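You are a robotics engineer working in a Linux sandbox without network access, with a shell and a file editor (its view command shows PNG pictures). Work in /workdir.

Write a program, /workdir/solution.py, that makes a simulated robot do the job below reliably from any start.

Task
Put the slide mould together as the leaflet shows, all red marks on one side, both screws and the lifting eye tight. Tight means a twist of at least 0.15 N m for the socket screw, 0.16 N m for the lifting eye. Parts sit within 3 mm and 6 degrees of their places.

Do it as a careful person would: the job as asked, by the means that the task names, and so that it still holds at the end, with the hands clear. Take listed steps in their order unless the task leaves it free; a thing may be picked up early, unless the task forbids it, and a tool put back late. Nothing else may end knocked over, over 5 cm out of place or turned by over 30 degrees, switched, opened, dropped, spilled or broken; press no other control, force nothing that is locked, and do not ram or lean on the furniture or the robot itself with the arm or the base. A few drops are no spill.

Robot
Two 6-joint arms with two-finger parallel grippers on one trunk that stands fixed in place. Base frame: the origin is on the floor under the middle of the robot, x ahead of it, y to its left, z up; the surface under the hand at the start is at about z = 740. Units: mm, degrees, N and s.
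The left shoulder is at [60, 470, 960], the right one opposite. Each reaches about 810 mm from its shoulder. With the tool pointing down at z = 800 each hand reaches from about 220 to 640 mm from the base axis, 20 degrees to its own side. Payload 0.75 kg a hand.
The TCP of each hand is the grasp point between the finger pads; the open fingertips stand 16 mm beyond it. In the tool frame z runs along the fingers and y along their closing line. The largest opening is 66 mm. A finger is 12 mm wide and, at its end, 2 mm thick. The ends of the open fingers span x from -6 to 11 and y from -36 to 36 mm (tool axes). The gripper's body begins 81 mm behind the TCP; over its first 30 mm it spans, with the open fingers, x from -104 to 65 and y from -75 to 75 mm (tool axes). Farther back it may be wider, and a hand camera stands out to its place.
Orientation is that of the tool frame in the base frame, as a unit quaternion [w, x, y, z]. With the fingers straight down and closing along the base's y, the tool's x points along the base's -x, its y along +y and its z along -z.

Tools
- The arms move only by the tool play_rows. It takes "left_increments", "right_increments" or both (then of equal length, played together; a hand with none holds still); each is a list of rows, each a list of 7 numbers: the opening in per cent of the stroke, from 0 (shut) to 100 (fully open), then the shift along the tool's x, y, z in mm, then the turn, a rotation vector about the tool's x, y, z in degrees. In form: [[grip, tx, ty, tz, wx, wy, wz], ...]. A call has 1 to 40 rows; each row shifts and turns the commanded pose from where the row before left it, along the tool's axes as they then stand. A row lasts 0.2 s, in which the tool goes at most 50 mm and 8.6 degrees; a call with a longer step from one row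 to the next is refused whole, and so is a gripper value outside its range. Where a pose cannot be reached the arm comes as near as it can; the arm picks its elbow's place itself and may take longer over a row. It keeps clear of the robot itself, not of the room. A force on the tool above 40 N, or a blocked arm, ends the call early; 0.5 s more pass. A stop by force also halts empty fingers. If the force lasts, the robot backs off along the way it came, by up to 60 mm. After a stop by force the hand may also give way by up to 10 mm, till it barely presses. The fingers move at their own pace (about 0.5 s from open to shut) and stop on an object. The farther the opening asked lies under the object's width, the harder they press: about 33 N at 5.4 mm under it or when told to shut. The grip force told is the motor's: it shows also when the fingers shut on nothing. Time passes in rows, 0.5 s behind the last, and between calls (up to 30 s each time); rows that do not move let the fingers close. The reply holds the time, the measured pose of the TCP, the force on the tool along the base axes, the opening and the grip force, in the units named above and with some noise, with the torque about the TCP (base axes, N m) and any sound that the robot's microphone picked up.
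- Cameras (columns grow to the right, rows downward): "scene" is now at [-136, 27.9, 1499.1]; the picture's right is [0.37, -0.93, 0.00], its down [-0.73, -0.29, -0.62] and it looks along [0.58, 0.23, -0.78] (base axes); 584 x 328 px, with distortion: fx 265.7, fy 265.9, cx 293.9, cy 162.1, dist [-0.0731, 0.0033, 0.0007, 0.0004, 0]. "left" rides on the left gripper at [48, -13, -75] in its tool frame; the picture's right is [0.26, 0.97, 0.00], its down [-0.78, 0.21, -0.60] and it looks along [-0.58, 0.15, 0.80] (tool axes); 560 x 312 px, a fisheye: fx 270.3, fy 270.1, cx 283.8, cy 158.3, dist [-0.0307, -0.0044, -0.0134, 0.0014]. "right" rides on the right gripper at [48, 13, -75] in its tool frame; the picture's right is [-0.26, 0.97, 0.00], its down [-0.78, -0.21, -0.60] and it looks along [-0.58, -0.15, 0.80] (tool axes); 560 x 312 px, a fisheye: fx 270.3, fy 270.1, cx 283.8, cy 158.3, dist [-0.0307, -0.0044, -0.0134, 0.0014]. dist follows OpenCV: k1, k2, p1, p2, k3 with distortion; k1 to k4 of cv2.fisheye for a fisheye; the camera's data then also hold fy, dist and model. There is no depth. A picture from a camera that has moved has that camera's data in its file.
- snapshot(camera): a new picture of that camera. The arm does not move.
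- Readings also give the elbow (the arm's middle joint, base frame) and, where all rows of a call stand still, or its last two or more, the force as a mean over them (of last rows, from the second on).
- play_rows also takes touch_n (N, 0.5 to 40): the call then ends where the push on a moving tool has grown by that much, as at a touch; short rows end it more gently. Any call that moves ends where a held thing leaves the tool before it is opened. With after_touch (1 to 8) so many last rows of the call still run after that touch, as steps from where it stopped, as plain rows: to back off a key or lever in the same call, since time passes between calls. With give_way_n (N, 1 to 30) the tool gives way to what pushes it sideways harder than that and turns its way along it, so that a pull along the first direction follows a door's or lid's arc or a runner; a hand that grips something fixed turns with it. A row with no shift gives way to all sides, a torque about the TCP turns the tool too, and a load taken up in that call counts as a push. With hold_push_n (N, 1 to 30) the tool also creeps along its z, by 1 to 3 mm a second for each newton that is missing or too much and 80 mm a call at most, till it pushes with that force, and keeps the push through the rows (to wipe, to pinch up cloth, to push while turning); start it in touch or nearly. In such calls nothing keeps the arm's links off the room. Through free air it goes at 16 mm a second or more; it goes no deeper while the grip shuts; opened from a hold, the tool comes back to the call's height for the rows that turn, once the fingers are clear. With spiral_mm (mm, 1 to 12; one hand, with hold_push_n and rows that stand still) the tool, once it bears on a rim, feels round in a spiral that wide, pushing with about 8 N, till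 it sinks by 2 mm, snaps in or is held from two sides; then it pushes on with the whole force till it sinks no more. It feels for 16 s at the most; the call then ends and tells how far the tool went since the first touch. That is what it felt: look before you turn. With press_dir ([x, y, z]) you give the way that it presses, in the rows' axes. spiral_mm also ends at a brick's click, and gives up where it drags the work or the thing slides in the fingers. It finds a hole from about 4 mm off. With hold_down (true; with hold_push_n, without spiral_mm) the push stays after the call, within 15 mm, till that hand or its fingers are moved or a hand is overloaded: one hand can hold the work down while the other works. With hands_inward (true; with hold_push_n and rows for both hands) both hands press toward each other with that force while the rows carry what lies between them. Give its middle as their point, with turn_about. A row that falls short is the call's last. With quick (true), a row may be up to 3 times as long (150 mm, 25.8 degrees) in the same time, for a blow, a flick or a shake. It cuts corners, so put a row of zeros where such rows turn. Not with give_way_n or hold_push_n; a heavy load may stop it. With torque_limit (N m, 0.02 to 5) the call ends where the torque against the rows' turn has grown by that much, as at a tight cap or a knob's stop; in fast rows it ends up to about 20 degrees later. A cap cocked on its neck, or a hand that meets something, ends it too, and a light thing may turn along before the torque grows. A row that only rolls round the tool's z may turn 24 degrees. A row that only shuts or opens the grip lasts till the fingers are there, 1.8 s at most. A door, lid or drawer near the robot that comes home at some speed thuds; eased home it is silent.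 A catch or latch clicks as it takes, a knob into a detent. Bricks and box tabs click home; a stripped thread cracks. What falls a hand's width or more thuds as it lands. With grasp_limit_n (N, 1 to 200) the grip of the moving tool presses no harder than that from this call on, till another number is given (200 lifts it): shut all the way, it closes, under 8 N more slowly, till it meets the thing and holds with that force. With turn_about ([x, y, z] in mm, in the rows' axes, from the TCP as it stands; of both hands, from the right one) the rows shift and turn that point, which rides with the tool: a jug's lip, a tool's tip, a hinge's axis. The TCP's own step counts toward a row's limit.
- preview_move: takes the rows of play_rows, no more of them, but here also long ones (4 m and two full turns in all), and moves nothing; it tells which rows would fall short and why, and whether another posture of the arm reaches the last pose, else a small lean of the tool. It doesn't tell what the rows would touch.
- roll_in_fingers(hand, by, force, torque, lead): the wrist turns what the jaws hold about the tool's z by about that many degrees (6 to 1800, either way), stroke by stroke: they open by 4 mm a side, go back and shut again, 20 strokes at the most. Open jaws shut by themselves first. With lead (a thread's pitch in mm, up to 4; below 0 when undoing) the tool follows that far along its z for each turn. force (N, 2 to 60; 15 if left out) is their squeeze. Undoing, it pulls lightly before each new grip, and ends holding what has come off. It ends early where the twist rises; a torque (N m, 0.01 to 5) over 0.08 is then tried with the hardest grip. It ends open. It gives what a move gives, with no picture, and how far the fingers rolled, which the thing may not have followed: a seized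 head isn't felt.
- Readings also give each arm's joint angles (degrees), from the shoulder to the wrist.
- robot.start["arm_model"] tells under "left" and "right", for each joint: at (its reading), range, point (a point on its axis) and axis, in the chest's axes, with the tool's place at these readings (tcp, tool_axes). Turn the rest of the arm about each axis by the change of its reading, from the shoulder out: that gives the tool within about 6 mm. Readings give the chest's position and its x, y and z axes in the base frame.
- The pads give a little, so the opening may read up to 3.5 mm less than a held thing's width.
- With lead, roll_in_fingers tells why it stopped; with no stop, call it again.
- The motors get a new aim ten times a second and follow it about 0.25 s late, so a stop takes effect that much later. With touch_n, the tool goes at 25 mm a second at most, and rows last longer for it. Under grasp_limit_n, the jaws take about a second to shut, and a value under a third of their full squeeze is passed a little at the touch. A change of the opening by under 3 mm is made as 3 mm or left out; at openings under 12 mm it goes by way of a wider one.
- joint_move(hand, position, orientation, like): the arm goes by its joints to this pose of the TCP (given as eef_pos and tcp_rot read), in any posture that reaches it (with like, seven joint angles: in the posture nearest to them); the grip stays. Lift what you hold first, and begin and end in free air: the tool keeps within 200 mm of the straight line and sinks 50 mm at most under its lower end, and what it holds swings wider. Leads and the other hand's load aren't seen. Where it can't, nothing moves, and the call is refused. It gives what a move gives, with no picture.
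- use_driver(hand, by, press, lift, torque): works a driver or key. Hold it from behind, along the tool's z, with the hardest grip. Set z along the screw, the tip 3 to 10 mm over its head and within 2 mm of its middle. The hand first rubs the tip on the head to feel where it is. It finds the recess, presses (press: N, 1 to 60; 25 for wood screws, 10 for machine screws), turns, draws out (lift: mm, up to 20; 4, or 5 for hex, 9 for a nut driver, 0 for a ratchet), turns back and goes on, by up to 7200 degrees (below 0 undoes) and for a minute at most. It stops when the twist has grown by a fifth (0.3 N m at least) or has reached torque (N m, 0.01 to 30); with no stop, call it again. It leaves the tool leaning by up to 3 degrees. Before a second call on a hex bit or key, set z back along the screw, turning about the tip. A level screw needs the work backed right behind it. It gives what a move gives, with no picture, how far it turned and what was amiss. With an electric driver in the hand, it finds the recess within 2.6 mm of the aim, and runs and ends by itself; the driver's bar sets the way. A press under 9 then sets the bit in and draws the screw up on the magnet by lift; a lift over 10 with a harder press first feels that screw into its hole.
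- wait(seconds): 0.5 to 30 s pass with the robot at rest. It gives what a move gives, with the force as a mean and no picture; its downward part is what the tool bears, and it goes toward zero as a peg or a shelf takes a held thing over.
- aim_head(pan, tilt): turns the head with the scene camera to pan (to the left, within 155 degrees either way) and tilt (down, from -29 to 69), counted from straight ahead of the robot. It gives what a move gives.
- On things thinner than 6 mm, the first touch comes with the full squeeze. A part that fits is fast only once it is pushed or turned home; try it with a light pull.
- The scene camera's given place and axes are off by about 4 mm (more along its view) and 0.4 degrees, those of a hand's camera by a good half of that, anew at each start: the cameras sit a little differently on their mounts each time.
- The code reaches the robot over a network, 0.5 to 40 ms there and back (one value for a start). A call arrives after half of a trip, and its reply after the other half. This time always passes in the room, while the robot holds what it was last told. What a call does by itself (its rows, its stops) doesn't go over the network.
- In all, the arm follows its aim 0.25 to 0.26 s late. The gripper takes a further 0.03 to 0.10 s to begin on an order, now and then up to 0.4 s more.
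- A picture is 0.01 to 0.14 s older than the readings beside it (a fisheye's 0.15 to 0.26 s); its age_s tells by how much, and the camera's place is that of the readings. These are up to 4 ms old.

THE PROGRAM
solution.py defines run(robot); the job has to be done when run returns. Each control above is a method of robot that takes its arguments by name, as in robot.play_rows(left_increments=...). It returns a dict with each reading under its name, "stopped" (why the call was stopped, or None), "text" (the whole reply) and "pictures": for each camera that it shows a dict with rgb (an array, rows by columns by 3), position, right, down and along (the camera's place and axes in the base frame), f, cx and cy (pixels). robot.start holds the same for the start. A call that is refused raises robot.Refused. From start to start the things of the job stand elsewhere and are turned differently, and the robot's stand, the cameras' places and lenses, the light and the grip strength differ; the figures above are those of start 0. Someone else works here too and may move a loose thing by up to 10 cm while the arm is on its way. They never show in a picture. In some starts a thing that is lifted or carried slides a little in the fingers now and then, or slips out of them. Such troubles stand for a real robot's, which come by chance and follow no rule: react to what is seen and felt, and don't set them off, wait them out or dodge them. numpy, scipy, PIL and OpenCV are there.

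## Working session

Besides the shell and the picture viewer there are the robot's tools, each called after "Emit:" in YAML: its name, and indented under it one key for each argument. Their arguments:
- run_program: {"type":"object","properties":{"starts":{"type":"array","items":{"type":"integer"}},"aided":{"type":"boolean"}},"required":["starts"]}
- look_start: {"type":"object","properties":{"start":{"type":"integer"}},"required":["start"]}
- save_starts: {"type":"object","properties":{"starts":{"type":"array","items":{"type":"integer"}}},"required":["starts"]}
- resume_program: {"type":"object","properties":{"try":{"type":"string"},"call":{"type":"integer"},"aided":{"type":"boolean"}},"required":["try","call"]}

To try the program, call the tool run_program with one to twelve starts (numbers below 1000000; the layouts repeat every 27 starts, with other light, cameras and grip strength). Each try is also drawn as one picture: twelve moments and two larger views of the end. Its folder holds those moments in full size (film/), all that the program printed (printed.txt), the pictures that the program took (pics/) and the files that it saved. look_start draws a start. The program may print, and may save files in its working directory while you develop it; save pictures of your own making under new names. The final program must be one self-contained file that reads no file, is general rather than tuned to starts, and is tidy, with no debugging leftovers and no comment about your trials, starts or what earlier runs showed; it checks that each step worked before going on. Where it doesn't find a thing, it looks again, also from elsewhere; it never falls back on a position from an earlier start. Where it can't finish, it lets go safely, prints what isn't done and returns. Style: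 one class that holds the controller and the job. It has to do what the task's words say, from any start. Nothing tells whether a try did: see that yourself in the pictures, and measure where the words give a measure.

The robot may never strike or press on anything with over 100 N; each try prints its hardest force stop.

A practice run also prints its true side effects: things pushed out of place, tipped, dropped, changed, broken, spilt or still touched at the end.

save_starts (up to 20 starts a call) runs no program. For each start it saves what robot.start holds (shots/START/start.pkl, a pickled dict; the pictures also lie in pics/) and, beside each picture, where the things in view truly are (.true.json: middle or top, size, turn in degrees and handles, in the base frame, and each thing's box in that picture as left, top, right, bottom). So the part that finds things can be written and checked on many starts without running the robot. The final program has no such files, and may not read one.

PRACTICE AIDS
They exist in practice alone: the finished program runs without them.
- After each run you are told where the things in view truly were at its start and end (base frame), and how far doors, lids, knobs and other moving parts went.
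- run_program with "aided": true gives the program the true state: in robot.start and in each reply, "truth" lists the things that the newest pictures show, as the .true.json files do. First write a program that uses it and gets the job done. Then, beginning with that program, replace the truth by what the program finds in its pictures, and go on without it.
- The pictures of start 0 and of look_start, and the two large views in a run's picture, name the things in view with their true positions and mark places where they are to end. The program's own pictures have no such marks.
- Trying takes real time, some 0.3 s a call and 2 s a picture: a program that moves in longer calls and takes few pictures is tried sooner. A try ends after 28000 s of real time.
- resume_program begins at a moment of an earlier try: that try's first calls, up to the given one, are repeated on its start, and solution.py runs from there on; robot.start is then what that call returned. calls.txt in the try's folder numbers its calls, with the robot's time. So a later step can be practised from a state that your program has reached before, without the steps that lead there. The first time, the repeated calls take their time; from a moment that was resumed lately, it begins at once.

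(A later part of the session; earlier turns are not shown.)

```bash
cd /workdir && cat src/d_arm.py; cat dev/calls.py
```

```text
# ---------------------------------------------------------------- arms

DOWN = np.diag([-1.0, 1.0, -1.0])
UPPER_ARM, FOREARM, HAND = np.array([59.5, 0, 300]), 300.0, 199.75
LOWEST = np.array([-175, -104, 2, -174, 6, -174.0])
HIGHEST = np.array([175, 75, 178, 174, 125, 174.0])
STEEPEST = 69.6
LIFTABLE = 12.6
STROKE = 66.0
LAG = np.array([[0, 0, -0.15, 0], [0.15, 0.15, -0.4, -0.09], [0.1, 0.05, -0.3, -0.05],
                [0, 0, -0.3, 0], [0, 0, -0.32, 0], [0, 0, -0.3, 0]])


def new_arm(name, side):
    """told is the arm as its readings have it. root and zeros say where it truly stands and points.

    lag weighs the terms of lag_terms for each joint, and lag_doubt is the covariance of those weights."""
    root = frame((60, 470 * side, 960))
    return Record(name=name, sign=-side, told=Record(root=root, sign=-side, zeros=np.zeros(6)), root=root,
                  zeros=np.zeros(6), park=frame((250, 600 * side, 1050), DOWN), aim=None, opening=STROKE, mounts=[], mount=None,
                  lag=LAG.copy(), lag_doubt=np.tile(np.diag([0.3, 0.05, 0.15, 0.03]) ** 2, (6, 1, 1)),
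                  part=None, route=None, grasp=None, hold=None, gripped=None, load=None, parked=False, view=None, opening_read=STROKE)


def spread_over(poses, points):
    """Points of a frame at each of many poses."""
    return np.asarray(points) @ np.swapaxes(poses[..., :3, :3], -1, -2) + poses[..., None, :3, 3]


def joint_axes(arm):
    return Z * arm.sign, Y, Y, Z * arm.sign, Y, Z * arm.sign


def links(arm, joints):
    """Frames at the shoulder's two joints, the elbow, the wrist's three joints and the TCP."""
    frames = [arm.root]
    for angle, axis, link in zip(joints, joint_axes(arm), (0 * Z, 0 * Z, UPPER_ARM, FOREARM * Z, 0 * Z, 0 * Z)):
        frames.append(frames[-1] @ frame(link, turn(axis * angle)))
    return frames[1:] + [frames[-1] @ frame(HAND * Z)]


def pose_at(arm, joints):
    return links(arm, joints)[-1]


def reach_at(arm, height):
    """How far out from the shoulder the wrist can get, at a height over it."""
    elbow = turn(Y * (STEEPEST + arm.zeros[1])) @ UPPER_ARM
    bent = elbow[0] + np.sqrt(np.clip(FOREARM ** 2 - (height - elbow[2]) ** 2, 0, None))
    stretched = np.sqrt(np.clip((np.linalg.norm(UPPER_ARM) + FOREARM) ** 2 - height ** 2, 0, None))
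    return np.where(height < 2 * elbow[2], bent, stretched)


def solve(arm, poses):
    """Joint angles for poses of the TCP, and how many mm of reach each leaves to spare (below 0: out of reach)."""
    local = inverse(arm.root) @ poses
    wrist = local[..., :3, 3] - HAND * local[..., :3, 2]
    upper, span = np.linalg.norm(UPPER_ARM), np.linalg.norm(wrist, axis=-1)
    bend = np.arccos(np.clip((span ** 2 - upper ** 2 - FOREARM ** 2) / (2 * upper * FOREARM), -1, 1))
    kink = np.arctan2(UPPER_ARM[0], UPPER_ARM[2])
    pitch = np.arccos(wrist[..., 2] / span) - np.arctan2(FOREARM * np.sin(bend), upper + FOREARM * np.cos(bend)) + bend
    swing = np.arctan2(wrist[..., 1], wrist[..., 0])
    side = np.stack([-np.sin(swing), np.cos(swing), 0 * swing], -1)
    ahead = np.stack([np.cos(swing) * np.sin(pitch), np.sin(swing) * np.sin(pitch), np.cos(pitch)], -1)
    rest = np.stack([np.cross(side, ahead), side, ahead], -2) @ local[..., :3, :3]
    joints = np.degrees(np.stack([arm.sign * swing, pitch - bend - kink, bend + kink,
                                  arm.sign * np.arctan2(rest[..., 1, 2], rest[..., 0, 2]),
                                  np.arccos(np.clip(rest[..., 2, 2], -1, 1)),
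                                  arm.sign * np.arctan2(rest[..., 2, 1], -rest[..., 2, 0])], -1))
    allowed = ((joints - arm.zeros > LOWEST) & (joints - arm.zeros < HIGHEST)).all(-1) & (span > 170)
    return joints, np.where(allowed, reach_at(arm, wrist[..., 2]) - np.hypot(wrist[..., 0], wrist[..., 1]), -1)


def within_reach(arm, pose, spare=12):
    """The pose, drawn toward the shoulder as far as that is needed to reach it."""
    wrist = carry(pose, -HAND * Z) - arm.root[:3, 3]
    return shifted(pose, -unit(wrist * (1, 1, 0)) * max(0, np.hypot(*wrist[:2]) - reach_at(arm, wrist[2]) + spare))


def lag_terms(arm, joints, way):
    """What each joint's lag behind its command grows with: gravity's torque on it, and the way it is going."""
    frames = links(arm, joints)
    masses = [(2, (frames[1] + frames[2])[:3, 3] / 2, 0.8), (3, (frames[2] + frames[3])[:3, 3] / 2, 0.7),
              (6, carry(frames[5], 70 * Z), 1.1)]
    if arm.load:
        masses.append((6, carry(frames[6], arm.load.place), arm.load.mass))
    torque = np.array([sum(-0.00981 * mass * np.cross(link[:3, :3] @ axis, place - link[:3, 3])[2]
                           for last, place, mass in masses if index < last)
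                       for index, (link, axis) in enumerate(zip(frames, joint_axes(arm)))])
    return np.c_[np.ones(6), torque, way, way * np.abs(torque)]


def strain(arm, tools, load):
    """Gravity's torque on the shoulder (N m) at each of many poses. Above LIFTABLE it can hold and sink, but not lift."""
    pitch = np.radians(solve(arm, tools)[0][..., 1])
    hand, wrist, weight = np.moveaxis(spread_over(inverse(arm.root) @ tools, [(70 - HAND) * Z, -HAND * Z, load.place]), -2, 0)
    outward = unit(wrist * (1, 1, 0))
    elbow = UPPER_ARM[0] * np.cos(pitch) + UPPER_ARM[2] * np.sin(pitch)
    return 0.00981 * (0.75 * elbow + ((0.35 * wrist + 1.1 * hand + load.mass * weight) * outward).sum(-1))


def spare_shoulder(arm, here, path):
    """Joint angles along the same way of the TCP, with the tool tilted wherever the shoulder would have to lift too much."""
    eased = [here]
    for joints in path:
        frames = links(arm, joints)
        if joints[1] < eased[-1][1] and strain(arm, frames[-1], arm.load) > LIFTABLE:
            tools = np.array([frame(frames[-1][:3, 3], turn(frames[1][:3, 1] * angle) @ frames[-1][:3, :3])
                              for angle in np.arange(0, 20, 0.25)])
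            options, spare = solve(arm, tools)
            enough = (options[:, 1] >= eased[-1][1]) | (np.r_[spare[1:], 0] < 3)
            joints = options[enough.argmax()]
        eased.append(joints)
    return np.array(eased[1:])


def learn_lag(arm, joints, run, lag):
    """Updates the weights of the joints that have just gone some way (run), from the lag that they show."""
    terms = lag_terms(arm, joints, np.sign(run))
    errors = lag - (terms * arm.lag).sum(1)
    arm.lag_doubt[:, 0, 0] += 0.08 ** 2
    for joint in np.flatnonzero(np.abs(run) > 0.8):
        doubt = arm.lag_doubt[joint]
        gain = doubt @ terms[joint] / (terms[joint] @ doubt @ terms[joint] + 0.2 ** 2)
        arm.lag[joint] += gain * np.clip(errors[joint], -1.5, 1.5)
        doubt -= np.outer(gain, terms[joint] @ doubt)


def joint_path(arm, poses):
    joints, spare = solve(arm, np.array([within_reach(arm, pose, 2) for pose in poses]))
    if (spare < 0).any():
        raise RuntimeError(f'the {arm.name} arm cannot reach there')
    return joints


def straight(arm, start, end, step):
    """Poses along a straight line, about step (mm) apart."""
    gap = step_between(start, end)
    count = int(max(np.linalg.norm(gap[:3]) / step, np.linalg.norm(gap[3:]) / 8)) + 1
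    return [between(start, end, (index + 1) / count) for index in range(count)]


def aimed(arm, tool, opening):
    """The hand's latest picture as if taken from a pose of the tool, with the fingers and their load in the way."""
    view = Record(**vars(arm.view))
    view.pose = tool @ arm.mount
    view.screens = [new_body(finger_shape(opening), inverse(arm.mount))]
    if arm.part:
        view.screens.append(new_body(arm.part.shape, inverse(arm.mount) @ arm.hold))
    return view


def viewpoints(arm, point, distance, tilts, rolls, lowest=0):
    """Poses of the tool from which the hand's camera looks at a point."""
    target = carry(arm.mount, distance * unit(Z - 0.2 * Y))
    tools = []
    for roll in rolls:
        for tilt in tilts:
            axes = turn(Z * heading(point - arm.root[:3, 3])) @ turn(-Y * tilt) @ DOWN @ turn(Z * roll)
            tool = frame(point - axes @ target, axes)
            tools.append(raised(tool, max(0, lowest - tool[2, 3])))
    return tools


def new_sighting(arm, joints, view, thing, found):
    """A thing's pose as a hand's camera saw it, with the weights that its misfit gets in the thing's own frame."""
    lever = np.cross(np.eye(3), found.pose[:3, :3] @ thing.kind.middle)
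    gain = np.block([[found.pose[:3, :3], np.radians(lever.T @ found.pose[:3, :3])], [np.zeros((3, 3)), found.pose[:3, :3]]])
    doubt = np.linalg.inv(gain.T @ found.firmness @ gain + 1e-3 * np.eye(6)) + np.diag([0.4] * 3 + [0.1] * 3) ** 2
    return Record(arm=arm, joints=joints, name=thing.name, pose=inverse(view.pose) @ found.pose,
                  weight=np.linalg.cholesky(np.linalg.inv(doubt)).T)


def calibrate(arms, sightings, guesses):
    """Finds each arm's joint zeros and root from sightings of things that lie flat on the table.

    guesses says roughly where those things lie. Gives where they do lie, and each sighting's misfit."""
    names = sorted({sighting.name for sighting in sightings})
    spread = np.r_[np.tile([3] * 6 + [8, 8, 2, 0.4, 0.4], len(arms)), np.tile([10, 10, 2], len(names))]

    def apply(values):
        for arm, own in zip(arms, values[:11 * len(arms)].reshape(-1, 11)):
            arm.zeros, arm.root = own[:6], moved(arm.told.root, np.r_[own[6:], 0])
        return {name: moved(guesses[name], [x, y, 0, 0, 0, yaw])
                for name, (x, y, yaw) in zip(names, values[11 * len(arms):].reshape(-1, 3))}

    def misfits(values):
        places = apply(values)
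        seen = [pose_at(s.arm, s.joints + s.arm.zeros) @ s.arm.mount @ s.pose for s in sightings]
        return np.concatenate([s.weight @ step_between(pose, places[s.name]) for s, pose in zip(sightings, seen)]
                              + [values / spread])

    values = least_squares(misfits, np.zeros(len(spread)), x_scale=spread, max_nfev=5).x
    result = least_squares(misfits, values, x_scale=spread, loss='soft_l1', max_nfev=10)
    return apply(result.x), np.sqrt((result.fun[:-len(spread)].reshape(-1, 6) ** 2).mean(1))


import sys,pickle,numpy as np
np.set_printoptions(precision=2,suppress=True,linewidth=220)
run,lo,hi=sys.argv[1],int(sys.argv[2]),int(sys.argv[3])
C=pickle.load(open(f'/workdir/runs/{run}/log.pkl','rb'))['calls']
names=sys.argv[4:]
arm='left'
for i in range(lo-1,min(hi,len(C))):
    tool,o,r=C[i]
    for a in('left','right'):
        if f'{a}_increments' in o or o.get('hand')==a or o.get('camera')==a: arm=a
    rows=o.get(f'{arm}_increments')
    ex={k:v for k,v in o.items() if 'increments' not in k and k not in('position','like','orientation','press_dir','hand')}
    s=f'{i+1} {tool[:5]} {arm[0]} '+(f'n{len(rows)} g{rows[-1][0]:.0f} ' if rows else '')+(str(ex) if ex else '')
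    if 'time_s' in r: s+=f" t{r['time_s']:.1f} p{np.array(r[arm+'_eef_pos'])} F{np.array(r[arm+'_ft_force'])} o{r[arm+'_opening']} gf{r[arm+'_gripper_force']}"
    if r.get('stopped'): s+=' STOP'
    for t in r.get('truth') or []:
        if any(n in t['name'] for n in names): s+=f"\n      {t['name']} {t['centre']} y{t['yaw']} t{t['tilt']} {t['foot_top_z']}"
    print(s)
```

```bash
cd /workdir && awk '$1>=68 && $1<=92' runs/033_start19/out.txt | cut -c1-250 | head -20; python3 dev/calls.py 033_start19 78 92 insert | cut -c1-200; echo; python3 dev/calls.py 033_start18 88 97 insert | cut -c1-200; awk '$1>=95 && $1<=104' runs/033_start19/out.txt | cut -c1-250 | head
```

```text
68   guesses eye hand (496,-317 -119 e63 c98) (491,-321 -163 e47 c67) (496,-311 -76 e45 c68) (482,-314 90 e35 c65) dT [-0.3 -1.5] yaw 0 tilt 101 foot -7(12)
71   guesses eye hand (495,-316 -119 e64 c84) (484,-320 155 e36 c62) (490,-321 -163 e36 c61) (495,-310 -76 e40 c57) T?
71 world base (array([561.,  98.]), 'dT [-0.2 -0.4] yaw 0 tilt 0 foot 0(0)')
71 world top plate (array([562., 440.]), 'dT [0.1 0.3] yaw -179 tilt 0 foot 0(0)')
71 world cavity plate (array([367., 401.]), 'dT [ 0.5 -0.2] yaw 0 tilt 0 foot 0(0)')
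71 world core (array([ 378., -210.]), 'dT [-0.9 -1.1] yaw 0 tilt 0 foot 0(0)')
71 world rack (array([ 558., -190.]), 'dT [-0.6 -1. ] yaw 0 tilt 0 foot 0(0)')
71 world insert (array([428.,  61.]), 'dT [-0.4 -0.5] yaw 0 tilt 0 foot 0(0)')
71 world bush (array([ 582., -339.]), 'dT [-0.6 -1.3] yaw 0 tilt 0 foot 0(0)')
71 world eye (array([ 516., -329.]), 'dT [-1.3 -0.2] yaw 0 tilt 101 foot -7(12)')
71 ROUTE t=138 insert left grasp 12 cost 21.6 lean 24->24 [428.  61. 740.] -> [561.  98. 765.] seat
75   track insert 0.87 [144] [ 0.16 -0.63 -0.04  0.   -0.01 -0.15] dT [-1.1 -0.5] yaw 0 tilt 0 foot 0(0)
79   track insert 0.80 [114] [-0.17 -0.55  0.1   0.01  0.05 -0.08] dT [-1.6 -0.2] yaw 0 tilt 0 foot 0(0)
80   at grasp [ 0.25 -1.4  -1.6 ] 1.56
81   shut 49.00 of 52
85   hold insert 0.31 [104] [ 0.61  0.    4.47  0.45 -1.08  0.13] tilt 1.2 dT [0.3 4.9] yaw 4 tilt 31 foot -1(37)
88   hold insert 0.32 [104] [ 1.89 -0.2   0.2   3.46 -2.02 -0.36] tilt 3.7 dT [-0.2  7.3] yaw 5 tilt 17 foot 25(49)
88   track base 0.87 [120] [ 0.24 -1.    0.12 -0.02 -0.03  0.08] dT [-1.2 -0.6] yaw 0 tilt 0 foot 0(0)
89   ! stopped in row 4 (left hand): the held thing left the tool
90 TROUBLE the insert slipped out of the fingers
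78 wait l {'seconds': 0.5} t154.4 p[427.4  76.1 776.4] F[ 1.1 -1.1  1.8] o65.9 gf0.0
      tread insert [428.0, 61.0, 744.0] y-102.0 t0 [740.0, 749.0]
79 snaps l {'camera': 'left'}
      tread insert [428.0, 61.0, 744.0] y-102.0 t0 [740.0, 749.0]
80 play_ l n5 g100  t156.0 p[427.7  75.3 753.3] F[-1.5  1.6  1.9] o65.9 gf0.0
      tread insert [428.0, 61.0, 744.0] y-102.0 t0 [740.0, 749.0]
81 play_ l n3 g0  t157.3 p[427.4  74.7 752.7] F[-4.3  4.8  4. ] o49.0 gf23.9
      tread insert [427.0, 51.0, 745.0] y-106.0 t0 [740.0, 749.0]
82 play_ l n3 g0  t158.4 p[427.9  74.6 761.4] F[ 5.5 -5.4 -4.6] o49.0 gf24.0
      tread insert [427.0, 52.0, 753.0] y-106.0 t6 [740.0, 765.0]
83 play_ l n5 g0  t160.0 p[425.2  76.6 793.6] F[-0.1 -1.  -5.7] o48.6 gf23.3
      tread insert [424.0, 55.0, 782.0] y-107.0 t30 [739.0, 825.0]
84 wait l {'seconds': 0.5} t161.0 p[425.2  76.6 794.3] F[ 1.  -0.8 -6.4] o48.6 gf23.5
      tread insert [424.0, 55.0, 782.0] y-107.0 t31 [739.0, 826.0]
85 snaps l {'camera': 'left'}
      tread insert [424.0, 55.0, 782.0] y-107.0 t31 [739.0, 826.0]
86 play_ l n18 g0  t165.5 p[562.4 112.2 802.6] F[0.  0.1 1.2] o48.6 gf22.5
      tread insert [562.0, 90.0, 792.0] y-100.0 t18 [764.0, 820.0]
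87 wait l {'seconds': 0.5} t166.6 p[562.2 112.  801.9] F[-0.7 -0.1  1.9] o48.6 gf22.9
      tread insert [562.0, 90.0, 791.0] y-100.0 t17 [765.0, 818.0]
88 snaps l {'camera': 'left'}
      tread insert [562.0, 90.0, 791.0] y-100.0 t17 [765.0, 818.0]
89 play_ l n4 g0  t168.4 p[560.5 111.2 787.5] F[ 1.  -0.2  1.2] o0.0 gf18.7 STOP
      tread insert [558.0, 64.0, 769.0] y-91.0 t0 [765.0, 774.0]
90 joint l  t169.2 p[560.5 111.4 787.1] F[ 6.4 -2.9 -0.7] o0.0 gf18.7
      tread insert [558.0, 64.0, 769.0] y-91.0 t0 [765.0, 774.0]
91 play_ l n3 g9  t170.3 p[560.4 111.4 787.1] F[ 6.5 -3.   0.1] o6.1 gf0.0
      tread insert [558.0, 64.0, 769.0] y-91.0 t0 [765.0, 774.0]
92 play_ l n3 g9  t171.6 p[561.4 110.3 801.4] F[10.8 -6.9 -2.9] o6.1 gf0.2
      tread insert [558.0, 64.0, 769.0] y-91.0 t0 [765.0, 774.0]

88 play_ r n6 g100  t174.5 p[ 256.2 -147.7  832. ] F[-2.6 -4.1  0. ] o65.9 gf0.1
      tread insert [256.0, -159.0, 744.0] y-89.0 t0 [740.0, 749.0]
89 play_ r n6 g100  t176.2 p[ 255.  -147.5  782.8] F[1.8 0.9 2.2] o65.9 gf0.1
      tread insert [256.0, -159.0, 744.0] y-89.0 t0 [740.0, 749.0]
90 wait r {'seconds': 0.5} t177.3 p[ 254.8 -147.8  782.3] F[1.3 0.3 2.5] o65.9 gf0.0
      tread insert [256.0, -159.0, 744.0] y-89.0 t0 [740.0, 749.0]
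91 snaps r {'camera': 'right'}
      tread insert [256.0, -159.0, 744.0] y-89.0 t0 [740.0, 749.0]
92 play_ r n5 g100  t178.9 p[ 254.5 -148.6  756. ] F[-2.6 -3.3  2.6] o65.9 gf0.0
      tread insert [256.0, -159.0, 744.0] y-89.0 t0 [740.0, 749.0]
93 play_ r n3 g0  t180.2 p[ 255.3 -147.8  755.9] F[-4.5 -5.5  3.1] o51.8 gf20.6
      tread insert [256.0, -158.0, 745.0] y-89.0 t0 [740.0, 749.0]
94 play_ r n3 g0  t181.3 p[ 255.2 -148.3  765.1] F[ 0.   1.7 -6.1] o51.8 gf21.3
      tread insert [256.0, -159.0, 754.0] y-89.0 t0 [749.0, 758.0]
95 play_ r n5 g0  t183.4 p[ 255.4 -146.4  802.7] F[0.3 0.8 0.3] o0.0 gf14.1 STOP
      tread insert [254.0, -160.0, 744.0] y-88.0 t0 [740.0, 749.0]
96 joint r  t184.1 p[ 255.8 -146.2  802.7] F[-0.1  1.2 -0.9] o0.0 gf14.8
      tread insert [254.0, -160.0, 744.0] y-88.0 t0 [740.0, 749.0]
97 play_ r n3 g9  t185.3 p[ 256.6 -145.9  802.8] F[ 0.1 -1.2 -1.3] o6.1 gf0.0
      tread insert [254.0, -160.0, 744.0] y-88.0 t0 [740.0, 749.0]
98   under base 0.89 [303] [-0.19  1.24 -0.18  0.03  0.12 -0.16] dT [ 0.  -0.5] yaw 0 tilt 0 foot 0(0)
98   seated insert 0.25 [160] [ 3.47  1.21  3.96 -0.43 -2.13  0.4 ] dT [ 2.7 30. ] yaw -4 tilt 0 foot 25(28)
98   lies [ 3.61 -0.01  4.15 -0.45 -2.25  0.56] True
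101   under base 0.89 [228] [ 0.72  1.65 -0.08 -0.09  0.07 -0.18] dT [ 0.4 -1.5] yaw 0 tilt 0 foot 0(0)
101   seated insert 0.20 [150] [ 0.43  1.33 -0.29 -0.15  0.76 -0.67] dT [ 3.1 32.8] yaw -5 tilt 0 foot 25(24)
101   lies [-0.32 -0.36 -0.21 -0.06  0.69 -0.48] True
103 scene camera [0.79 0.7  0.92 0.84 0.75 0.8  0.81 0.78 0.81 0.78 0.81 0.34 0.39 0.74 0.67]
```

```bash
cd /workdir && awk '$1>=95 && $1<=182' runs/033_start13/out.txt | cut -c1-220 | head -70
```

```text
95   over seat [ 0.43 -1.36  9.14 -0.13 -0.03  0.13]
96   lowered to 0.00 [-0.13  0.66  0.13] [-8.1 -9.6  3. ]
96   then [-0.13  0.66  0.13]
102   under base 0.89 [160] [-0.79  0.19  0.24  0.17  0.01  0.08] dT [1.3 5.1] yaw 0 tilt 0 foot 0(0)
102   seated insert 0.82 [124] [-0.98  0.2   0.07  0.25 -0.37  0.17] dT [1.3 4.3] yaw 0 tilt 0 foot 25(25)
102   lies [-0.19  0.08 -0.17  0.09 -0.38  0.09] True
102 DONE insert -0.37 dT [1.3 4.1] yaw 0 tilt 0 foot 25(25) [-1.    0.03]
102 ROUTE t=185 size plug right grasp 7 cost 21.2 lean 18->18 [ 471. -225.  762.] -> [396.  91. 765.] seat
105   track rack 0.81 424 [-0.27 -0.53 -0.52 -0.24  0.11  0.12] T?
105   sight size plug 0.81 [46] [0.19 0.11 0.   0.   0.   0.  ] dT [1.  5.3] yaw 0 tilt 0 foot 22(22)
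109   track rack 0.79 375 [ 0.16 -0.34 -0.43 -0.34  0.11 -0.17] T?
109   sight size plug 0.84 [46] [0.04 0.13 0.   0.   0.   0.  ] dT [0.7 5.2] yaw 0 tilt 0 foot 22(22)
110   at grasp [ 0.91  1.92 -0.13] -0.15
111   shut 16.60 of 18
115   hold size plug 0.85 [28] [-0.17  0.26  1.68  0.04 -1.31  0.  ] tilt 1.4 dT [1.4 5.7] yaw 0 tilt 0 foot 65(64)
116   ! stopped in row 17 (right hand): the held thing left the tool
117 TROUBLE the size plug slipped out of the fingers
123   under base 0.94 [112, 43] [ 0.15 -1.81  0.08 -0.09 -0.21  0.04] dT [-0.5  4.9] yaw 0 tilt 0 foot 0(0)
123   seated size plug 0.97 [28] [-1.34  1.29  0.48 -0.03  0.23  0.04] dT [ -38.9 -125.5] yaw 0 tilt 90 foot -2(25)
123   lies [-0.39 -0.25  0.58  0.    0.    0.  ] False
126   under base 0.85 [165, 56] [ 0.38 -0.08  0.39  0.12 -0.11 -0.18] dT [1.2 4.7] yaw 0 tilt 0 foot 0(0)
126   seated size plug 0.92 [28] [-0.48  0.32  0.45 -0.16  0.04 -0.18] dT [ -37.6 -125.2] yaw 0 tilt 90 foot -2(25)
126   lies [-0.2   0.51  0.15  0.    0.    0.  ] False
128 scene camera [0.87 0.85 0.83 0.88 0.82 0.74 0.73 0.7  0.79 0.74 0.76 0.81 0.4  0.45 0.7 ]
132   guesses size plug hand (425,213 -164 e30 c19) (429,211 -122 e11 c36) (277,25 150 e43 c0) (429,210 -76 e12 c29) (430,212 134 e17 c22) dT [-8. -3.] yaw 0 tilt 90 foot -2(9)
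132   guesses size plug scene (433,220 -60 e85 c68) (432,220 119 e81 c68) (432,220 0 e68 c70) (425,214 -150 e48 c82) (433,219 -12 e56 c73) dT [0.2 4.1] yaw 0 tilt 90 foot -2(9)
135   guesses size plug hand (434,220 -54 e69 c97) (431,223 136 e57 c99) (435,220 0 e35 c94) (432,221 90 e29 c91) (433,220 -89 e26 c93) dT [1.3 4.2] yaw 0 tilt 90 foot -2(9)
138   guesses size plug hand (434,219 -62 e68 c90) (433,220 0 e54 c99) (435,219 -122 e34 c94) (433,219 148 e27 c92) (434,219 91 e26 c92) dT [1.3 3.4] yaw 0 tilt 90 foot -2(9)
138 ROUTE t=246 size plug left grasp 24 cost 54.5 lean 42->50 [438. 223. 749.] -> [396.  91. 765.] seat
141   track size plug 0.77 [47] [ 0.33  0.   -2.22  0.   -4.62 -0.  ] dT [3.1 5.6] yaw 0 tilt 90 foot -2(9)
145   track size plug 0.87 [46] [-0.01  0.    0.66  0.    0.88  0.  ] dT [2.5 5.2] yaw 0 tilt 90 foot -2(9)
146   at grasp [-0.99 -0.2  -1.42] 1.71
147   shut 16.40 of 18
151   hold size plug 0.94 [26] [-0.72  0.28  0.71 -0.02  0.79  0.  ] tilt 88.7 dT [3.9 5.5] yaw 0 tilt 90 foot 41(51)
155   hold size plug 0.87 [25] [ 0.23 -0.47  0.04 -0.11 -1.67 -0.  ] tilt 1.7 dT [2.4 4.9] yaw 0 tilt 179 foot 55(53)
155   track base 0.88 [132, 47] [ 0.36  0.16  1.24 -0.04 -0.17 -0.08] dT [1.5 4.8] yaw 0 tilt 0 foot 0(1)
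156   over seat [-0.05 -0.81 10.03 -0.03 -0.01 -0.29]
157   lowered to 4 [ 0.79 -0.33  7.92] [-2.7  6.1  6.7]
158   ! the left tool went since the first touch: [9.0, 1.3, -0.3]
159   then [10.05  0.9   7.96]
164   hold size plug 0.87 [29] [0.48 0.13 0.21 0.16 1.17 0.  ] tilt 1.1 dT [2.5 4.7] yaw 0 tilt 179 foot 52(51)
164   track base 0.85 [130, 47] [-0.3   0.17  1.07 -0.01 -0.17 -0.08] dT [1.7 5.1] yaw 0 tilt 0 foot 0(1)
165   over seat [ 0.94 -1.1  10.02 -0.27 -0.24  0.24]
166   lowered to 4 [ 1.24 -1.68  8.09] [-2.9  3.5  7.7]
167   ! the left tool went since the first touch: [3.7, 3.1, -0.4]
168   then [5.12 0.91 7.77]
173   hold size plug 0.86 [28] [-0.15 -0.02  0.39 -0.01  0.01 -0.  ] tilt 0.1 dT [2.4 4.3] yaw 0 tilt 179 foot 54(52)
173   track base 0.86 [132, 45] [ 0.23  0.11  0.89  0.02 -0.21  0.1 ] dT [1.8 3.9] yaw 0 tilt 0 foot 0(0)
174   over seat [ 0.25  0.94 11.05  0.12 -0.17 -0.17]
175   lowered to 4 [ 0.59 -1.45  7.81] [-1.4  3.9  4.7]
176   ! the left tool went since the first touch: [9.2, 3.3, -0.3]
177   then [10.13  1.73  7.43]
179 TROUBLE the size plug does not go in
```

```bash
cd /workdir && awk '$1>=440 && $1<=520' runs/033_start0/out.txt | cut -c1-200 | head -48; echo; awk '$1>=135 && $1<=200' runs/033_start0/out.txt | grep -vE "track|sight" | cut -c1-200 | head -36
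```

```text
440   track core 0.74 [131] [ 1.93 -0.55 -0.19 -0.01 -0.07 -0.28] dT [4.5 0.4] yaw 0 tilt 0 foot 0(0)
444   track core 0.68 [104] [0.3  0.02 0.35 0.01 0.02 0.68] dT [4.5 0.1] yaw 1 tilt 0 foot 0(0)
445   at grasp [-0.08 -0.62  1.13] -0.94
446   shut 43.20 of 42
446   strain 12.21 slide [ -0. -20.   0.]
447   slid [ -0.69 -18.64   0.  ] 11.84
451   hold core 0.66 [90] [ 1.28 -0.09 -1.25 -0.4  -0.97  0.81] tilt 0.9 dT [4.3 2. ] yaw 0 tilt 0 foot 41(42)
455   hold core 0.78 [88] [ 0.63  0.18 -0.39 -1.23  0.19  0.63] tilt 2.6 dT [3.5 2.4] yaw 0 tilt 2 foot 50(54)
455   track base 0.76 161 [-0.18 -0.03  0.82  0.06  0.08  0.01] dT [2.4 2.9] yaw 0 tilt 0 foot 0(0)
456   over seat [-1.39 -1.03  8.47  0.09  0.29 -0.19]
457   lowered to 0.00 [1.71 1.21 7.13] [ 4.5 -0.5 14.6]
458   then [1.56 0.6  3.19]
463   hold core 0.73 [99] [ 0.05  0.02  0.86  0.1  -5.82 -0.39] tilt 4.6 dT [4.1 1.8] yaw 0 tilt 4 foot 56(64)
463   track base 0.79 135 [-0.39 -1.18  0.9  -0.    0.04 -0.04] dT [3.6 2.6] yaw 0 tilt 0 foot 0(0)
464   over seat [-4.37  2.98  7.96  0.15 -0.24  0.04]
465   lowered to 0.00 [-1.65 -3.36  7.39] [ -5.9 -10.3   3.3]
466   then [ 0.45 -3.67  2.87]
471   hold core 0.83 [102] [-0.39 -0.17 -0.28 -0.55 -2.42 -0.28] tilt 2.7 dT [4.  1.8] yaw 0 tilt 2 foot 55(58)
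471   track base 0.75 174 [-0.07  0.61  0.9   0.1   0.04 -0.05] dT [3.  2.5] yaw 0 tilt 0 foot 0(0)
475   hold core 0.74 [105] [-0.06 -0.06  0.29  0.85 -0.58 -0.42] tilt 1.0 dT [3.9 2.3] yaw 1 tilt 2 foot 58(61)
476   over seat [-7.33  8.56 14.82 -0.32 -0.35  0.29]
477   lowered to 0.00 [-5.7  -6.38  9.37] [ 5.3  3.7 14.3]
478   then [-5.87 -6.36  9.46]
480 TROUBLE the core does not go in
485   hold core 0.76 [107] [-0.31  0.05  0.12 -1.59 -2.5   0.61] tilt 3.8 dT [3.4 1.7] yaw 1 tilt 3 foot 49(52)
485   track base 0.73 198 [0.13 0.02 0.86 0.04 0.06 0.15] dT [3.  2.6] yaw 0 tilt 0 foot 0(0)
489   hold core 0.74 [108] [ 0.26 -0.06  0.03  0.06 -1.06 -0.31] tilt 1.7 dT [4.1 1.1] yaw 0 tilt 2 foot 59(60)
490   over seat [-13.22  10.25  11.59  -0.2   -0.18   0.08]
491   lowered to 0.00 [ -7.11 -11.48   9.94] [ 6.   4.6 11.1]
492   then [ -7.28 -11.08   9.97]
497   hold core 0.73 [110] [-0.12  0.    0.2  -0.22 -2.62  0.25] tilt 2.6 dT [3.4 1.5] yaw 0 tilt 2 foot 50(52)
497   track base 0.72 223 [ 0.4  -0.14  0.79 -0.02  0.11 -0.09] dT [3. 3.] yaw 0 tilt 0 foot 0(0)
501   hold core 0.77 [110] [-0.47  0.   -0.23 -1.31 -0.61  0.19] tilt 1.3 dT [3.7 2.2] yaw 0 tilt 1 foot 59(61)
502   over seat [-14.79  14.17  16.74  -0.05  -0.29   0.19]
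503   lowered to 0.00 [-10.8  -15.02  10.22] [ 4.   4.1 11. ]
504   then [-10.6  -14.83  10.19]
509   hold core 0.79 [110] [-0.43  0.02 -0.53 -1.7  -0.89  0.88] tilt 4.2 dT [3.6 2.6] yaw 0 tilt 1 foot 51(54)
509   track base 0.74 224 [-0.14 -0.01  0.78  0.    0.14  0.02] dT [3.1 2.9] yaw 0 tilt 0 foot 0(0)
513   hold core 0.73 [110] [ 0.06 -0.05  0.58  0.66 -1.11 -0.1 ] tilt 1.9 dT [3.7 1.8] yaw 0 tilt 4 foot 63(67)
514   over seat [-15.88  14.88  11.64  -0.29  -0.64   0.07]
515   lowered to 0.00 [-11.65 -16.74  10.8 ] [ 5.   4.3 10.4]
516   then [-11.65 -16.74  10.92]
518 TROUBLE the core does not go in

137   hold size plug 0.93 [27] [-1.23 -0.08  1.42  0.17 -1.84  0.  ] tilt 2.2 dT [5.7 1.4] yaw 0 tilt 1 foot 68(66)
140   hold size plug 0.97 [27] [ 0.18  0.01 -0.28 -0.1   0.07 -0.  ] tilt 0.1 dT [4.6 2.5] yaw 0 tilt 2 foot 66(65)
141   over seat [-0.27  0.77 11.16  0.18 -0.06  0.06]
142   lowered to 4 [0.92 2.59 8.58] [-7.1 -7.7  2.7]
143   ! the right tool went since the first touch: [-0.1, -2.3, -6.2] | stopped in row 10 (right hand): it sank and bears again, or is held from two sides
144   then [3.91 4.45 9.05]
149   hold size plug 0.69 [25] [  2.26  -0.28  -0.98  -0.14 -24.75  -0.  ] tilt 24.7 dT [5.3 3.6] yaw 0 tilt 24 foot 70(71)
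150   over seat [-88.77  -1.11   6.42   0.07   0.23   0.14]
151   lowered to 4 [-52.43 -72.79   0.49] [ 2.2  4.1 -2.4]
151   then [-52.43 -72.79   0.49]
156   hold size plug 0.76 [23] [ 0.36 -0.03 -1.07  0.04 -7.27 -0.  ] tilt 7.9 dT [5.1 2.5] yaw 0 tilt 0 foot 61(58)
160   hold size plug 0.89 [23] [ 0.39  0.23 -1.24  0.03 -0.36 -0.  ] tilt 0.4 dT [4.7 1.9] yaw 0 tilt 9 foot 48(47)
161   over seat [-116.78   -0.09    9.48    0.05    0.09   -0.04]
162   lowered to 4 [-71.35 -95.84  -0.54] [4.2 4.9 0.8]
162   then [-71.35 -95.84  -0.54]
164 TROUBLE the size plug does not go in
169   set down [-11.96 -19.82  -0.65]
172 ROUTE t=318 size plug left grasp 4 cost 11.3 lean 0->0 [318. -30. 740.] -> [435.  39. 765.] seat
181   at grasp [ 0.13 -0.65  0.68] -0.68
182   shut 16.30 of 18
186   hold size plug 0.90 [24] [-0.45  0.31  0.24 -0.09 -1.82 -0.  ] tilt 2.0 dT [4.  1.9] yaw 0 tilt 0 foot 47(47)
189   hold size plug 0.86 [23] [ 0.16 -0.1  -0.15  0.04  1.05  0.  ] tilt 1.0 dT [4.6 1.8] yaw 0 tilt 2 foot 51(51)
190   over seat [ 0.46 -0.21 11.13 -0.    0.07  0.04]
191   lowered to 4 [0.12 0.26 5.54] [-0.7  1.8  1.4]
191   then [0.12 0.26 5.54]
197   under base 0.83 [133, 88] [-0.01  0.3   1.08  0.11  0.03 -0.02] dT [3.1 1.9] yaw 0 tilt 0 foot 0(1)
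197   seated size plug 0.88 [28] [-0.2  -0.23  1.08 -0.11  0.03 -0.02] dT [4.2 1.5] yaw 0 tilt 0 foot 25(26)
197   lies [-0.07  0.01 -0.02  0.    0.    0.  ] True
200   pressed [ 1.18 -1.93  1.18] [-7.7  8.  14.8]
```

```bash
cd /workdir && cat src/b_shapes.py | cut -c1-170
```

```text
def finger_shape(opening):
    """Both fingers in the tool frame at a given opening; they show by their outline."""
    blade = [(8.17, 0, 15.6), (-1.85, 0, 15.85), (8.17, 1, 15.6), (-1.85, 1, 15.85),
             (19, 4.6, -42), (20, 25.5, -42), (-22.1, 5.5, -42), (-22.1, 20, -42)]
    knuckle = [(18.47 + 8.72 * np.cos(a), y, -50.1 + 9.27 * np.sin(a))
               for a in np.arange(24) * np.pi / 12 for y in (5, 25.3)]
    root = [(-22.1, 5.5, -42), (-22.1, 20, -42), (-33.7, 8.7, -75), (-33.7, 20, -75),
            (19, 25.5, -75), (19, 6, -75), (19, 25.5, -55), (19, 6, -55)]
    pieces = [(np.array(piece) + (0.5, opening / 2, 0.25)) * (1, side, 1)
              for side in (1, -1) for piece in (blade, knuckle, root)]

    def outline(eye):
        ahead = unit(-eye)
        across = unit(np.cross(ahead, Y))
        rows = []
        for index in (0, 1, 3, 4):
            piece = pieces[index]
            image = (piece - eye) / ((piece - eye) @ ahead)[:, None]
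            hull = piece[ConvexHull(np.c_[image @ across, image @ np.cross(ahead, across)]).vertices]
            for a, b in zip(hull, np.roll(hull, -1, 0)):
                count = max(1, int(np.linalg.norm(b - a) / 1.5))
                points = a + (b - a) * ((np.arange(count) + 0.5) / count)[:, None]
                keep = points[:, 0] > (17 if index in (1, 4) else -99)
                for other, solid in enumerate(shape.solids):
                    if other != index:
                        keep &= ~blocked(eye, eye + 4 * (points - eye), solid.planes, 0.7)
                rows.append(np.c_[points, np.tile(np.r_[unit(b - a), -1], (count, 1))][keep])
        return np.vstack(rows)

    shape = new_shape(outline)
    shape.solids = [solid_of(piece) for piece in pieces]
    return shape


def eye_shape(stem=10.8, collar=5.0, centre=33.0, major=13.8, minor=3.45, wide=9.0, thin=3.3):
    """The lifting eye: stem along z from 0 up, ring in the x-z plane."""
    angles = np.radians(np.arange(-55, 236, 10))
    spine = np.c_[major * np.cos(angles), 0 * angles, centre + major * np.sin(angles)]
    along = np.c_[-np.sin(angles), 0 * angles, np.cos(angles)]

    def outline(eye):
        side = minor * unit(np.cross(along, eye - spine))
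        return np.vstack([np.c_[spine + sign * side, along, np.zeros(len(side))] for sign in (-1, 1)])

    shape = new_shape(outline)
    add_rod(shape, 0, 0, thin, 0, stem, top=False, foot='under')
    add_rod(shape, 0, 0, wide, stem, stem + collar, foot='under')
    corners = 0.8 * minor * np.vstack([np.eye(3), -np.eye(3)])
    shape.solids += [solid_of(np.vstack([a + corners, b + corners])) for a, b in zip(spine[:-4:4], spine[4::4])]
    return shape


def dome_outline(eye):
    """The outline of the dome on the core."""
    eye = (eye - DOME) / DOME_RADII
    across = unit(np.cross(eye, Z + 0.01 * Y))
    ring = circle(0, 0, np.sqrt(max(0.01, 1 - 1 / (eye @ eye))), 56) @ [across, np.cross(unit(eye), across)]
    points = (ring + eye / (eye @ eye)) * DOME_RADII + DOME
    return np.c_[points, unit(np.cross(eye, ring) * DOME_RADII), np.zeros(len(ring))][points[:, 2] > 9]


def sole(half, count=72):
    """A smooth closed outline, mirrored about x, through points from the toe to the heel."""
    half = np.array(half, float)
    points = np.vstack([half, (half * (1, -1))[-2::-1]])
    run = np.r_[0, np.cumsum(np.linalg.norm(np.diff(points, axis=0), axis=1))]
    return CubicSpline(run, points, bc_type='periodic')(np.arange(count) * run[-1] / count)


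def plate_shape(height, pin_radius, screw_radius, solid=True):
    shape = new_shape()
    add_block(shape, box(-115, 115, -60, 60), 0, height, solid=solid)
    for x, y in PIN_HOLES:
        add_ring(shape, x, y, height, pin_radius, shade=1)
    for x, y in SCREW_HOLES:
        add_ring(shape, x, y, height, screw_radius, shade=1)
    add_line(shape, box(-80, -40.2, -57.8, -50.1), height, 'mark', 3)
    return shape


def make_shapes():
    """Every part has its origin in the middle of its underside, and +x toward the toe."""
    shapes = {name: new_shape() for name in ('insert', 'core', 'rack', 'pin', 'screw', 'washer', 'size plug',
                                             'date plug', 'bush')}
    shapes['base'] = base = plate_shape(25, 5.9, 3.7)
    for x in (-20, 52):
        add_rod(base, x, 0, 2.9, 25, 31, top=False)

    shapes['cavity plate'] = cavity = plate_shape(26, 6.5, 4.2, solid=False)
    hollow = sole([(76, 0), (71.3, 15), (58, 25.9), (35, 30.6), (5, 27.9), (-25, 23.6), (-50, 23.5),
                   (-65, 20.5), (-74.2, 11), (-76, 0)])
    add_line(cavity, hollow, 26, 'mark', 99, 1)
    for outline in (box(-89, -76, -7.5, 7.5), box(76, 89, -7.5, 7.5)):
        add_line(cavity, outline, 26, 'mark', 2.5)
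    x, y = np.abs(cavity.edges[:, :2].T)
    cavity.edges = cavity.edges[(x < 70) | (x > 77) | (y > 8.5)]
    for side in (-1, 1):
        add_solid(cavity, box(-115, 115, 30.6, 60) * (1, side), 0, 26)
        add_solid(cavity, np.array([(-115, 23.6), (-25, 23.6), (20, 30.6), (-115, 31)]) * (1, side), 0, 26)
        add_solid(cavity, box(76, 115, -31, 31) * (side, 1), 0, 19)
        add_solid(cavity, box(89, 115, -31, 31) * (side, 1), 0, 26)

    shapes['top plate'] = top = plate_shape(12, 6.5, 4.25)
    add_ring(top, *BUSH_HOLE, 12, 6.25, shade=1)
    add_ring(top, *EYE_HOLE, 12, 3.8, shade=1)
    add_block(top, box(-17, 53, -28, 28), 12, 30)

    insert = shapes['insert']
    outline = sole([(75, 0), (70.1, 15), (58, 26.3), (35, 29.7), (5, 27.4), (-25, 22.7), (-50, 22.7),
                    (-65, 19.6), (-73.5, 11), (-75, 0)])
    add_line(insert, outline, 9, 'top', 99)
    add_line(insert, outline[::2], 0, 'foot', 99)
    for x, radius in ((-49, 9.2), (-20, 3.1), (18, 7.2), (52, 3.1)):
        add_ring(insert, x, 0, 9, radius, shade=1)
    add_solid(insert, outline[::3][outline[::3, 0] > -26], 0, 9)
    add_solid(insert, outline[::3][outline[::3, 0] < -15], 0, 9)

    core = shapes['core']
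    core.outline = dome_outline
    outline = sole([(71.3, 0), (64.5, 12.6), (55.5, 19.1), (35, 23.4), (5, 21.4), (-25, 17.3), (-50, 16.3),
                    (-61, 14.6), (-68.1, 8.3), (-66.1, 0)])
    add_line(core, outline, 9, 'top', 99)
    add_line(core, outline[::2], 0, 'foot', 99)
    core.edges = core.edges[np.abs(core.edges[:, 1]) > 7]
    first = len(core.edges)
    add_block(core, box(-88, 88, -6.4, 6.4), 2.5, 9, 2.5)
    core.edges = core.edges[(np.arange(len(core.edges)) < first) | (np.abs(core.edges[:, 0]) > 70)]
    add_solid(core, outline[::3][outline[::3, 0] > -26], 0, 9)
    add_solid(core, outline[::3][outline[::3, 0] < -15], 0, 9)
    ball = np.vstack([lifted(circle(0, 0, np.sqrt(1 - u * u), 10), u) for u in (-0.2, 0.3, 0.7, 0.98)])
    core.solids.append(solid_of(ball * DOME_RADII + DOME))

    rack = shapes['rack']
    add_block(rack, box(-105, 105, -80, 80), 0, 22, 6)
    add_ring(rack, 25, 0, 22, 6.25, shade=1)
    add_ring(rack, 75, 0, 22, 4.15, shade=1)
    for x in (-75, -25):
        add_block(rack, box(x - 3.5, x + 3.5, -72, -32), 22, 30, 4)

    add_rod(shapes['pin'], 0, 0, 5.95, 0, 56, top=False, foot=None)
    add_rod(shapes['pin'], 0, 0, 5.95, 56, 63, 3.5, foot=None)
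    add_ring(shapes['pin'], 0, 0, 0, 5.4, 'foot')
    add_rod(shapes['screw'], 0, 0, 3.95, 0, 45, top=False)
    add_rod(shapes['screw'], 0, 0, 6.4, 45, 53)
    add_rod(shapes['washer'], 0, 0, 8, 0, 1.6, foot=None)
    shapes['washer'].rods.clear()
    add_ring(shapes['washer'], 0, 0, 1.6, 4.3)
    add_rod(shapes['size plug'], 0, 0, 8.95, 0, 10)
    add_rod(shapes['date plug'], 0, 0, 6.95, 0, 10)
    add_rod(shapes['bush'], 0, 0, 5.95, 0, 11, top=False)
    add_rod(shapes['bush'], 0, 0, 11.95, 11, 25.5)
    shapes['eye'] = eye_shape()
    return shapes


TABLE = 740.0
PIN_HOLES = [(-100, -43), (-100, 43), (100, -43), (100, 43)]
SCREW_HOLES = [(0, -46), (0, 46)]
BUSH_HOLE, EYE_HOLE = (-45, 0), (85, 0)
DOME, DOME_RADII = np.array([18.2, 0, 12.3]), np.array([27.1, 20.1, 14.9])
SHAPES = make_shapes()
```

```bash
cd /workdir && awk '$1>=195 && $1<=240' runs/033_start24/out.txt | cut -c1-200 | head -36; echo; echo ---5; grep -n "DONE top" runs/033_start5/out.txt; awk '$1>=440' runs/033_start5/out.txt | cut -c1-200 | tail -32
```

```text
196   under base 0.78 295 [-0.09 -0.15  0.81 -0.21  0.07  0.28] dT [-3.4  6.3] yaw 0 tilt 0 foot 0(0)
196   seated date plug 0.60 [26] [ 0.26  0.29  2.46 -0.04  0.22  0.28] dT [-4.2  7.4] yaw 0 tilt 0 foot 25(28)
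196   lies [-0.15 -0.    3.07  0.    0.    0.  ] True
196 DONE date plug 0.84 dT [-4.2  7.4] yaw 0 tilt 0 foot 25(25) [1.   0.99]
196 ROUTE t=333 pin right grasp 8 cost 20.5 lean 6->6 [ 561. -177.  744.] -> [300.  35. 740.] table
200   track rack 0.79 348 [-0.7   0.46 -0.06  0.02  0.05  0.05] T?
200   sight pin 0.60 [56] [ 0.1  -0.07  0.    0.    0.    0.  ] dT [-2.8  7. ] yaw 0 tilt 0 foot 4(4)
203   track rack 0.70 248 [ 0.21 -0.31  0.17 -0.01  0.01  0.12] T?
203   sight pin 0.50 [56] [-0.02  0.14  0.    0.    0.    0.  ] dT [-2.8  7. ] yaw 0 tilt 0 foot 4(4)
204   at grasp [-2.    0.68 -1.19] 1.40
205   shut 10.70 of 12
209   hold pin 0.78 [62] [ 0.35  0.29 -0.3   0.28  0.12 -0.  ] tilt 0.4 dT [-3.8  6.9] yaw 0 tilt 0 foot 47(47)
212   set down [0.9  1.53 0.81]
215 ROUTE t=364 pin left grasp 7 cost 10.0 lean 0->0 [301.  37. 740.] -> [466. 297. 745.] seat
219   track pin 0.50 [72] [-0.64 -2.43  0.    0.    0.    0.  ] dT [-2.3  3.8] yaw 0 tilt 0 foot 0(0)
219   guesses pin hand (294,70 0 e1 c66) (262,49 0 e1 c65) (295,49 0 e4 c54) (342,17 -98 e16 c26) (310,-1 168 e13 c25) dT [-10.5  39.7] yaw 0 tilt 0 foot 0(0)
222   track pin 0.41 [78] [ 0.08 -0.04  0.    0.    0.    0.  ] dT [-2.2  3.8] yaw 0 tilt 0 foot 0(0)
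222 ROUTE t=381 pin left grasp 6 cost 10.5 lean 6->6 [303.  35. 740.] -> [466. 297. 745.] seat
225   track pin 0.27 [68] [0.78 0.5  0.   0.   0.   0.  ] dT [-2.4  4.7] yaw 0 tilt 0 foot 0(0)
225   guesses pin hand (300,52 0 e5 c69) (264,42 0 e1 c67) (296,28 0 e13 c51) (339,24 -98 e17 c25) (316,56 -7 e16 c25) dT [-4.5 21. ] yaw 0 tilt 0 foot 0(0)
228   track pin 0.93 [80] [-0.6  -0.64  0.    0.    0.    0.  ] dT [-2.1  2.9] yaw 0 tilt 0 foot 0(0)
228 ROUTE t=388 pin left grasp 6 cost 10.5 lean 6->6 [303.  34. 740.] -> [466. 297. 745.] seat
231   track pin 0.38 [68] [1.33 1.4  0.   0.   0.   0.  ] dT [-2.6  4.8] yaw 0 tilt 0 foot 0(0)
231   guesses pin hand (301,51 0 e7 c68) (264,43 0 e0 c63) (295,32 0 e6 c51) (338,24 -99 e16 c25) (315,55 -7 e15 c25) dT [-3.2 20.9] yaw 0 tilt 0 foot 0(0)
234   track pin 0.91 [80] [0.03 0.15 0.   0.   0.   0.  ] dT [-2.2  3. ] yaw 0 tilt 0 foot 0(0)
234 ROUTE t=395 pin left grasp 6 cost 10.5 lean 6->6 [303.  34. 740.] -> [466. 297. 745.] seat
237   track pin 0.30 [69] [0.95 1.05 0.   0.   0.   0.  ] dT [-2.6  4.4] yaw 0 tilt 0 foot 0(0)
237   guesses pin hand (298,52 0 e4 c67) (264,43 0 e0 c68) (299,24 0 e14 c51) (338,23 -99 e18 c25) (291,45 50 e11 c25) dT [-6.4 21.4] yaw 0 tilt 0 foot 0(0)
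240   track pin 0.93 [80] [ 0.12 -0.06  0.    0.    0.    0.  ] dT [-2.1  3.1] yaw 0 tilt 0 foot 0(0)
240 ROUTE t=403 pin left grasp 6 cost 10.5 lean 6->6 [303.  34. 740.] -> [466. 297. 745.] seat

---5
296:475 DONE top plate -0.49 dT [ 1.1 -5.9] yaw 0 tilt 0 foot 51(51) [-0.72  0.69]
515 ROUTE t=867 eye left grasp 43 cost 21.1 lean 50->51 [349. -60. 753.] -> [505. 249. 792.] seat
518   track eye 0.00 [0] [0. 0. 0. 0. 0. 0.] dT [ 0.1 -4.5] yaw -2 tilt 101 foot -8(12)
518   guesses eye hand (223,-180 -14 e0 c0) (224,-181 -59 e0 c0) (225,-182 -105 e0 c0) dT [-100.3 -134.1] yaw 89 tilt 101 foot -8(12)
521   track eye 0.63 [116] [ 0.2   0.02  0.12  0.   -0.57  0.11] dT [ 0.  -4.4] yaw -2 tilt 101 foot -8(12)
521 ROUTE t=878 eye left grasp 43 cost 21.2 lean 50->51 [348. -60. 753.] -> [505. 249. 792.] seat
524   track eye 0.00 [0] [0. 0. 0. 0. 0. 0.] dT [ 0.  -4.4] yaw -2 tilt 101 foot -8(12)
524   guesses eye hand (463,-117 -92 e29 c5) (473,-95 -167 e26 c3) (462,-129 -44 e17 c3) dT [138.4 -69.6] yaw 11 tilt 101 foot -8(34)
527   track eye 0.66 [116] [ 0.48  0.02  0.1   0.   -1.16  0.22] dT [-0.  -4.3] yaw -3 tilt 101 foot -8(12)
527 ROUTE t=890 eye left grasp 43 cost 21.2 lean 50->51 [348. -60. 753.] -> [505. 249. 792.] seat
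530   track eye 0.00 [0] [0. 0. 0. 0. 0. 0.] dT [-0.  -4.3] yaw -3 tilt 101 foot -8(12)
530   guesses eye hand (223,-181 -14 e0 c0) (224,-181 -59 e0 c0) (224,-182 -105 e0 c0) dT [-100.8 -134.6] yaw 89 tilt 101 foot -8(12)
533   track eye 0.62 [116] [ 0.21 -0.03 -0.14  0.    1.18 -0.23] dT [-0.1 -5.1] yaw -2 tilt 101 foot -8(12)
533 ROUTE t=902 eye left grasp 43 cost 21.2 lean 50->51 [348. -60. 753.] -> [505. 249. 792.] seat
536   track eye 0.00 [0] [0. 0. 0. 0. 0. 0.] dT [-0.1 -5.1] yaw -2 tilt 101 foot -8(12)
536   guesses eye hand (465,-117 -92 e27 c1) (466,-98 -131 e25 c1) (468,-132 -29 e16 c1) dT [139.6 -69.4] yaw 11 tilt 101 foot -8(34)
539   track eye 0.67 [116] [-0.61 -0.06 -0.3   0.    0.6  -0.12] dT [ 0.3 -4.8] yaw -2 tilt 101 foot -8(12)
539 ROUTE t=914 eye left grasp 43 cost 21.1 lean 50->51 [349. -60. 753.] -> [505. 249. 792.] seat
542   track eye 0.00 [0] [0. 0. 0. 0. 0. 0.] dT [ 0.3 -4.8] yaw -2 tilt 101 foot -8(12)
542   guesses eye hand (223,-180 -14 e0 c0) (224,-181 -59 e0 c0) (225,-182 -105 e0 c0) dT [-100.2 -134.4] yaw 89 tilt 101 foot -8(12)
545   track eye 0.67 [116] [-0.23  0.05  0.24  0.   -0.75  0.15] dT [ 0.2 -4.2] yaw -2 tilt 101 foot -8(12)
545 ROUTE t=926 eye left grasp 43 cost 21.2 lean 50->51 [349. -60. 753.] -> [505. 249. 792.] seat
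548   track eye 0.00 [0] [0. 0. 0. 0. 0. 0.] dT [ 0.2 -4.2] yaw -2 tilt 101 foot -8(12)
548   guesses eye hand (223,-180 -14 e0 c0) (224,-181 -59 e0 c0) (225,-182 -105 e0 c0) dT [-100.4 -134.1] yaw 89 tilt 101 foot -8(12)
551   track eye 0.65 [116] [ 0.83 -0.05 -0.26 -0.   -0.91  0.18] dT [ 0.3 -4.7] yaw -3 tilt 101 foot -8(12)
551 ROUTE t=937 eye left grasp 43 cost 21.2 lean 50->51 [349. -60. 753.] -> [505. 249. 792.] seat
554   track eye 0.00 [0] [0. 0. 0. 0. 0. 0.] dT [ 0.3 -4.7] yaw -3 tilt 101 foot -8(12)
554   guesses eye hand (472,-127 -65 e24 c0) (463,-105 -116 e19 c0) (463,-120 -70 e17 c0) dT [147.2 -79.9] yaw 38 tilt 101 foot -8(34)
557   track eye 0.66 [116] [-0.12 -0.01 -0.04 -0.    0.45 -0.09] dT [ 0.3 -4.8] yaw -3 tilt 101 foot -8(12)
557 ROUTE t=950 eye left grasp 43 cost 21.2 lean 50->51 [349. -60. 753.] -> [505. 249. 792.] seat
560   track eye 0.00 [0] [0. 0. 0. 0. 0. 0.] dT [ 0.3 -4.8] yaw -3 tilt 101 foot -8(12)
560   guesses eye hand (470,-126 -32 e30 c0) (465,-116 -89 e26 c0) (474,-124 -73 e25 c0) dT [146.  -80.3] yaw 71 tilt 101 foot -8(34)
563   track eye 0.68 [116] [-0.22  0.05  0.25 -0.   -0.19  0.04] dT [ 0.2 -4.4] yaw -3 tilt 101 foot -8(12)
```

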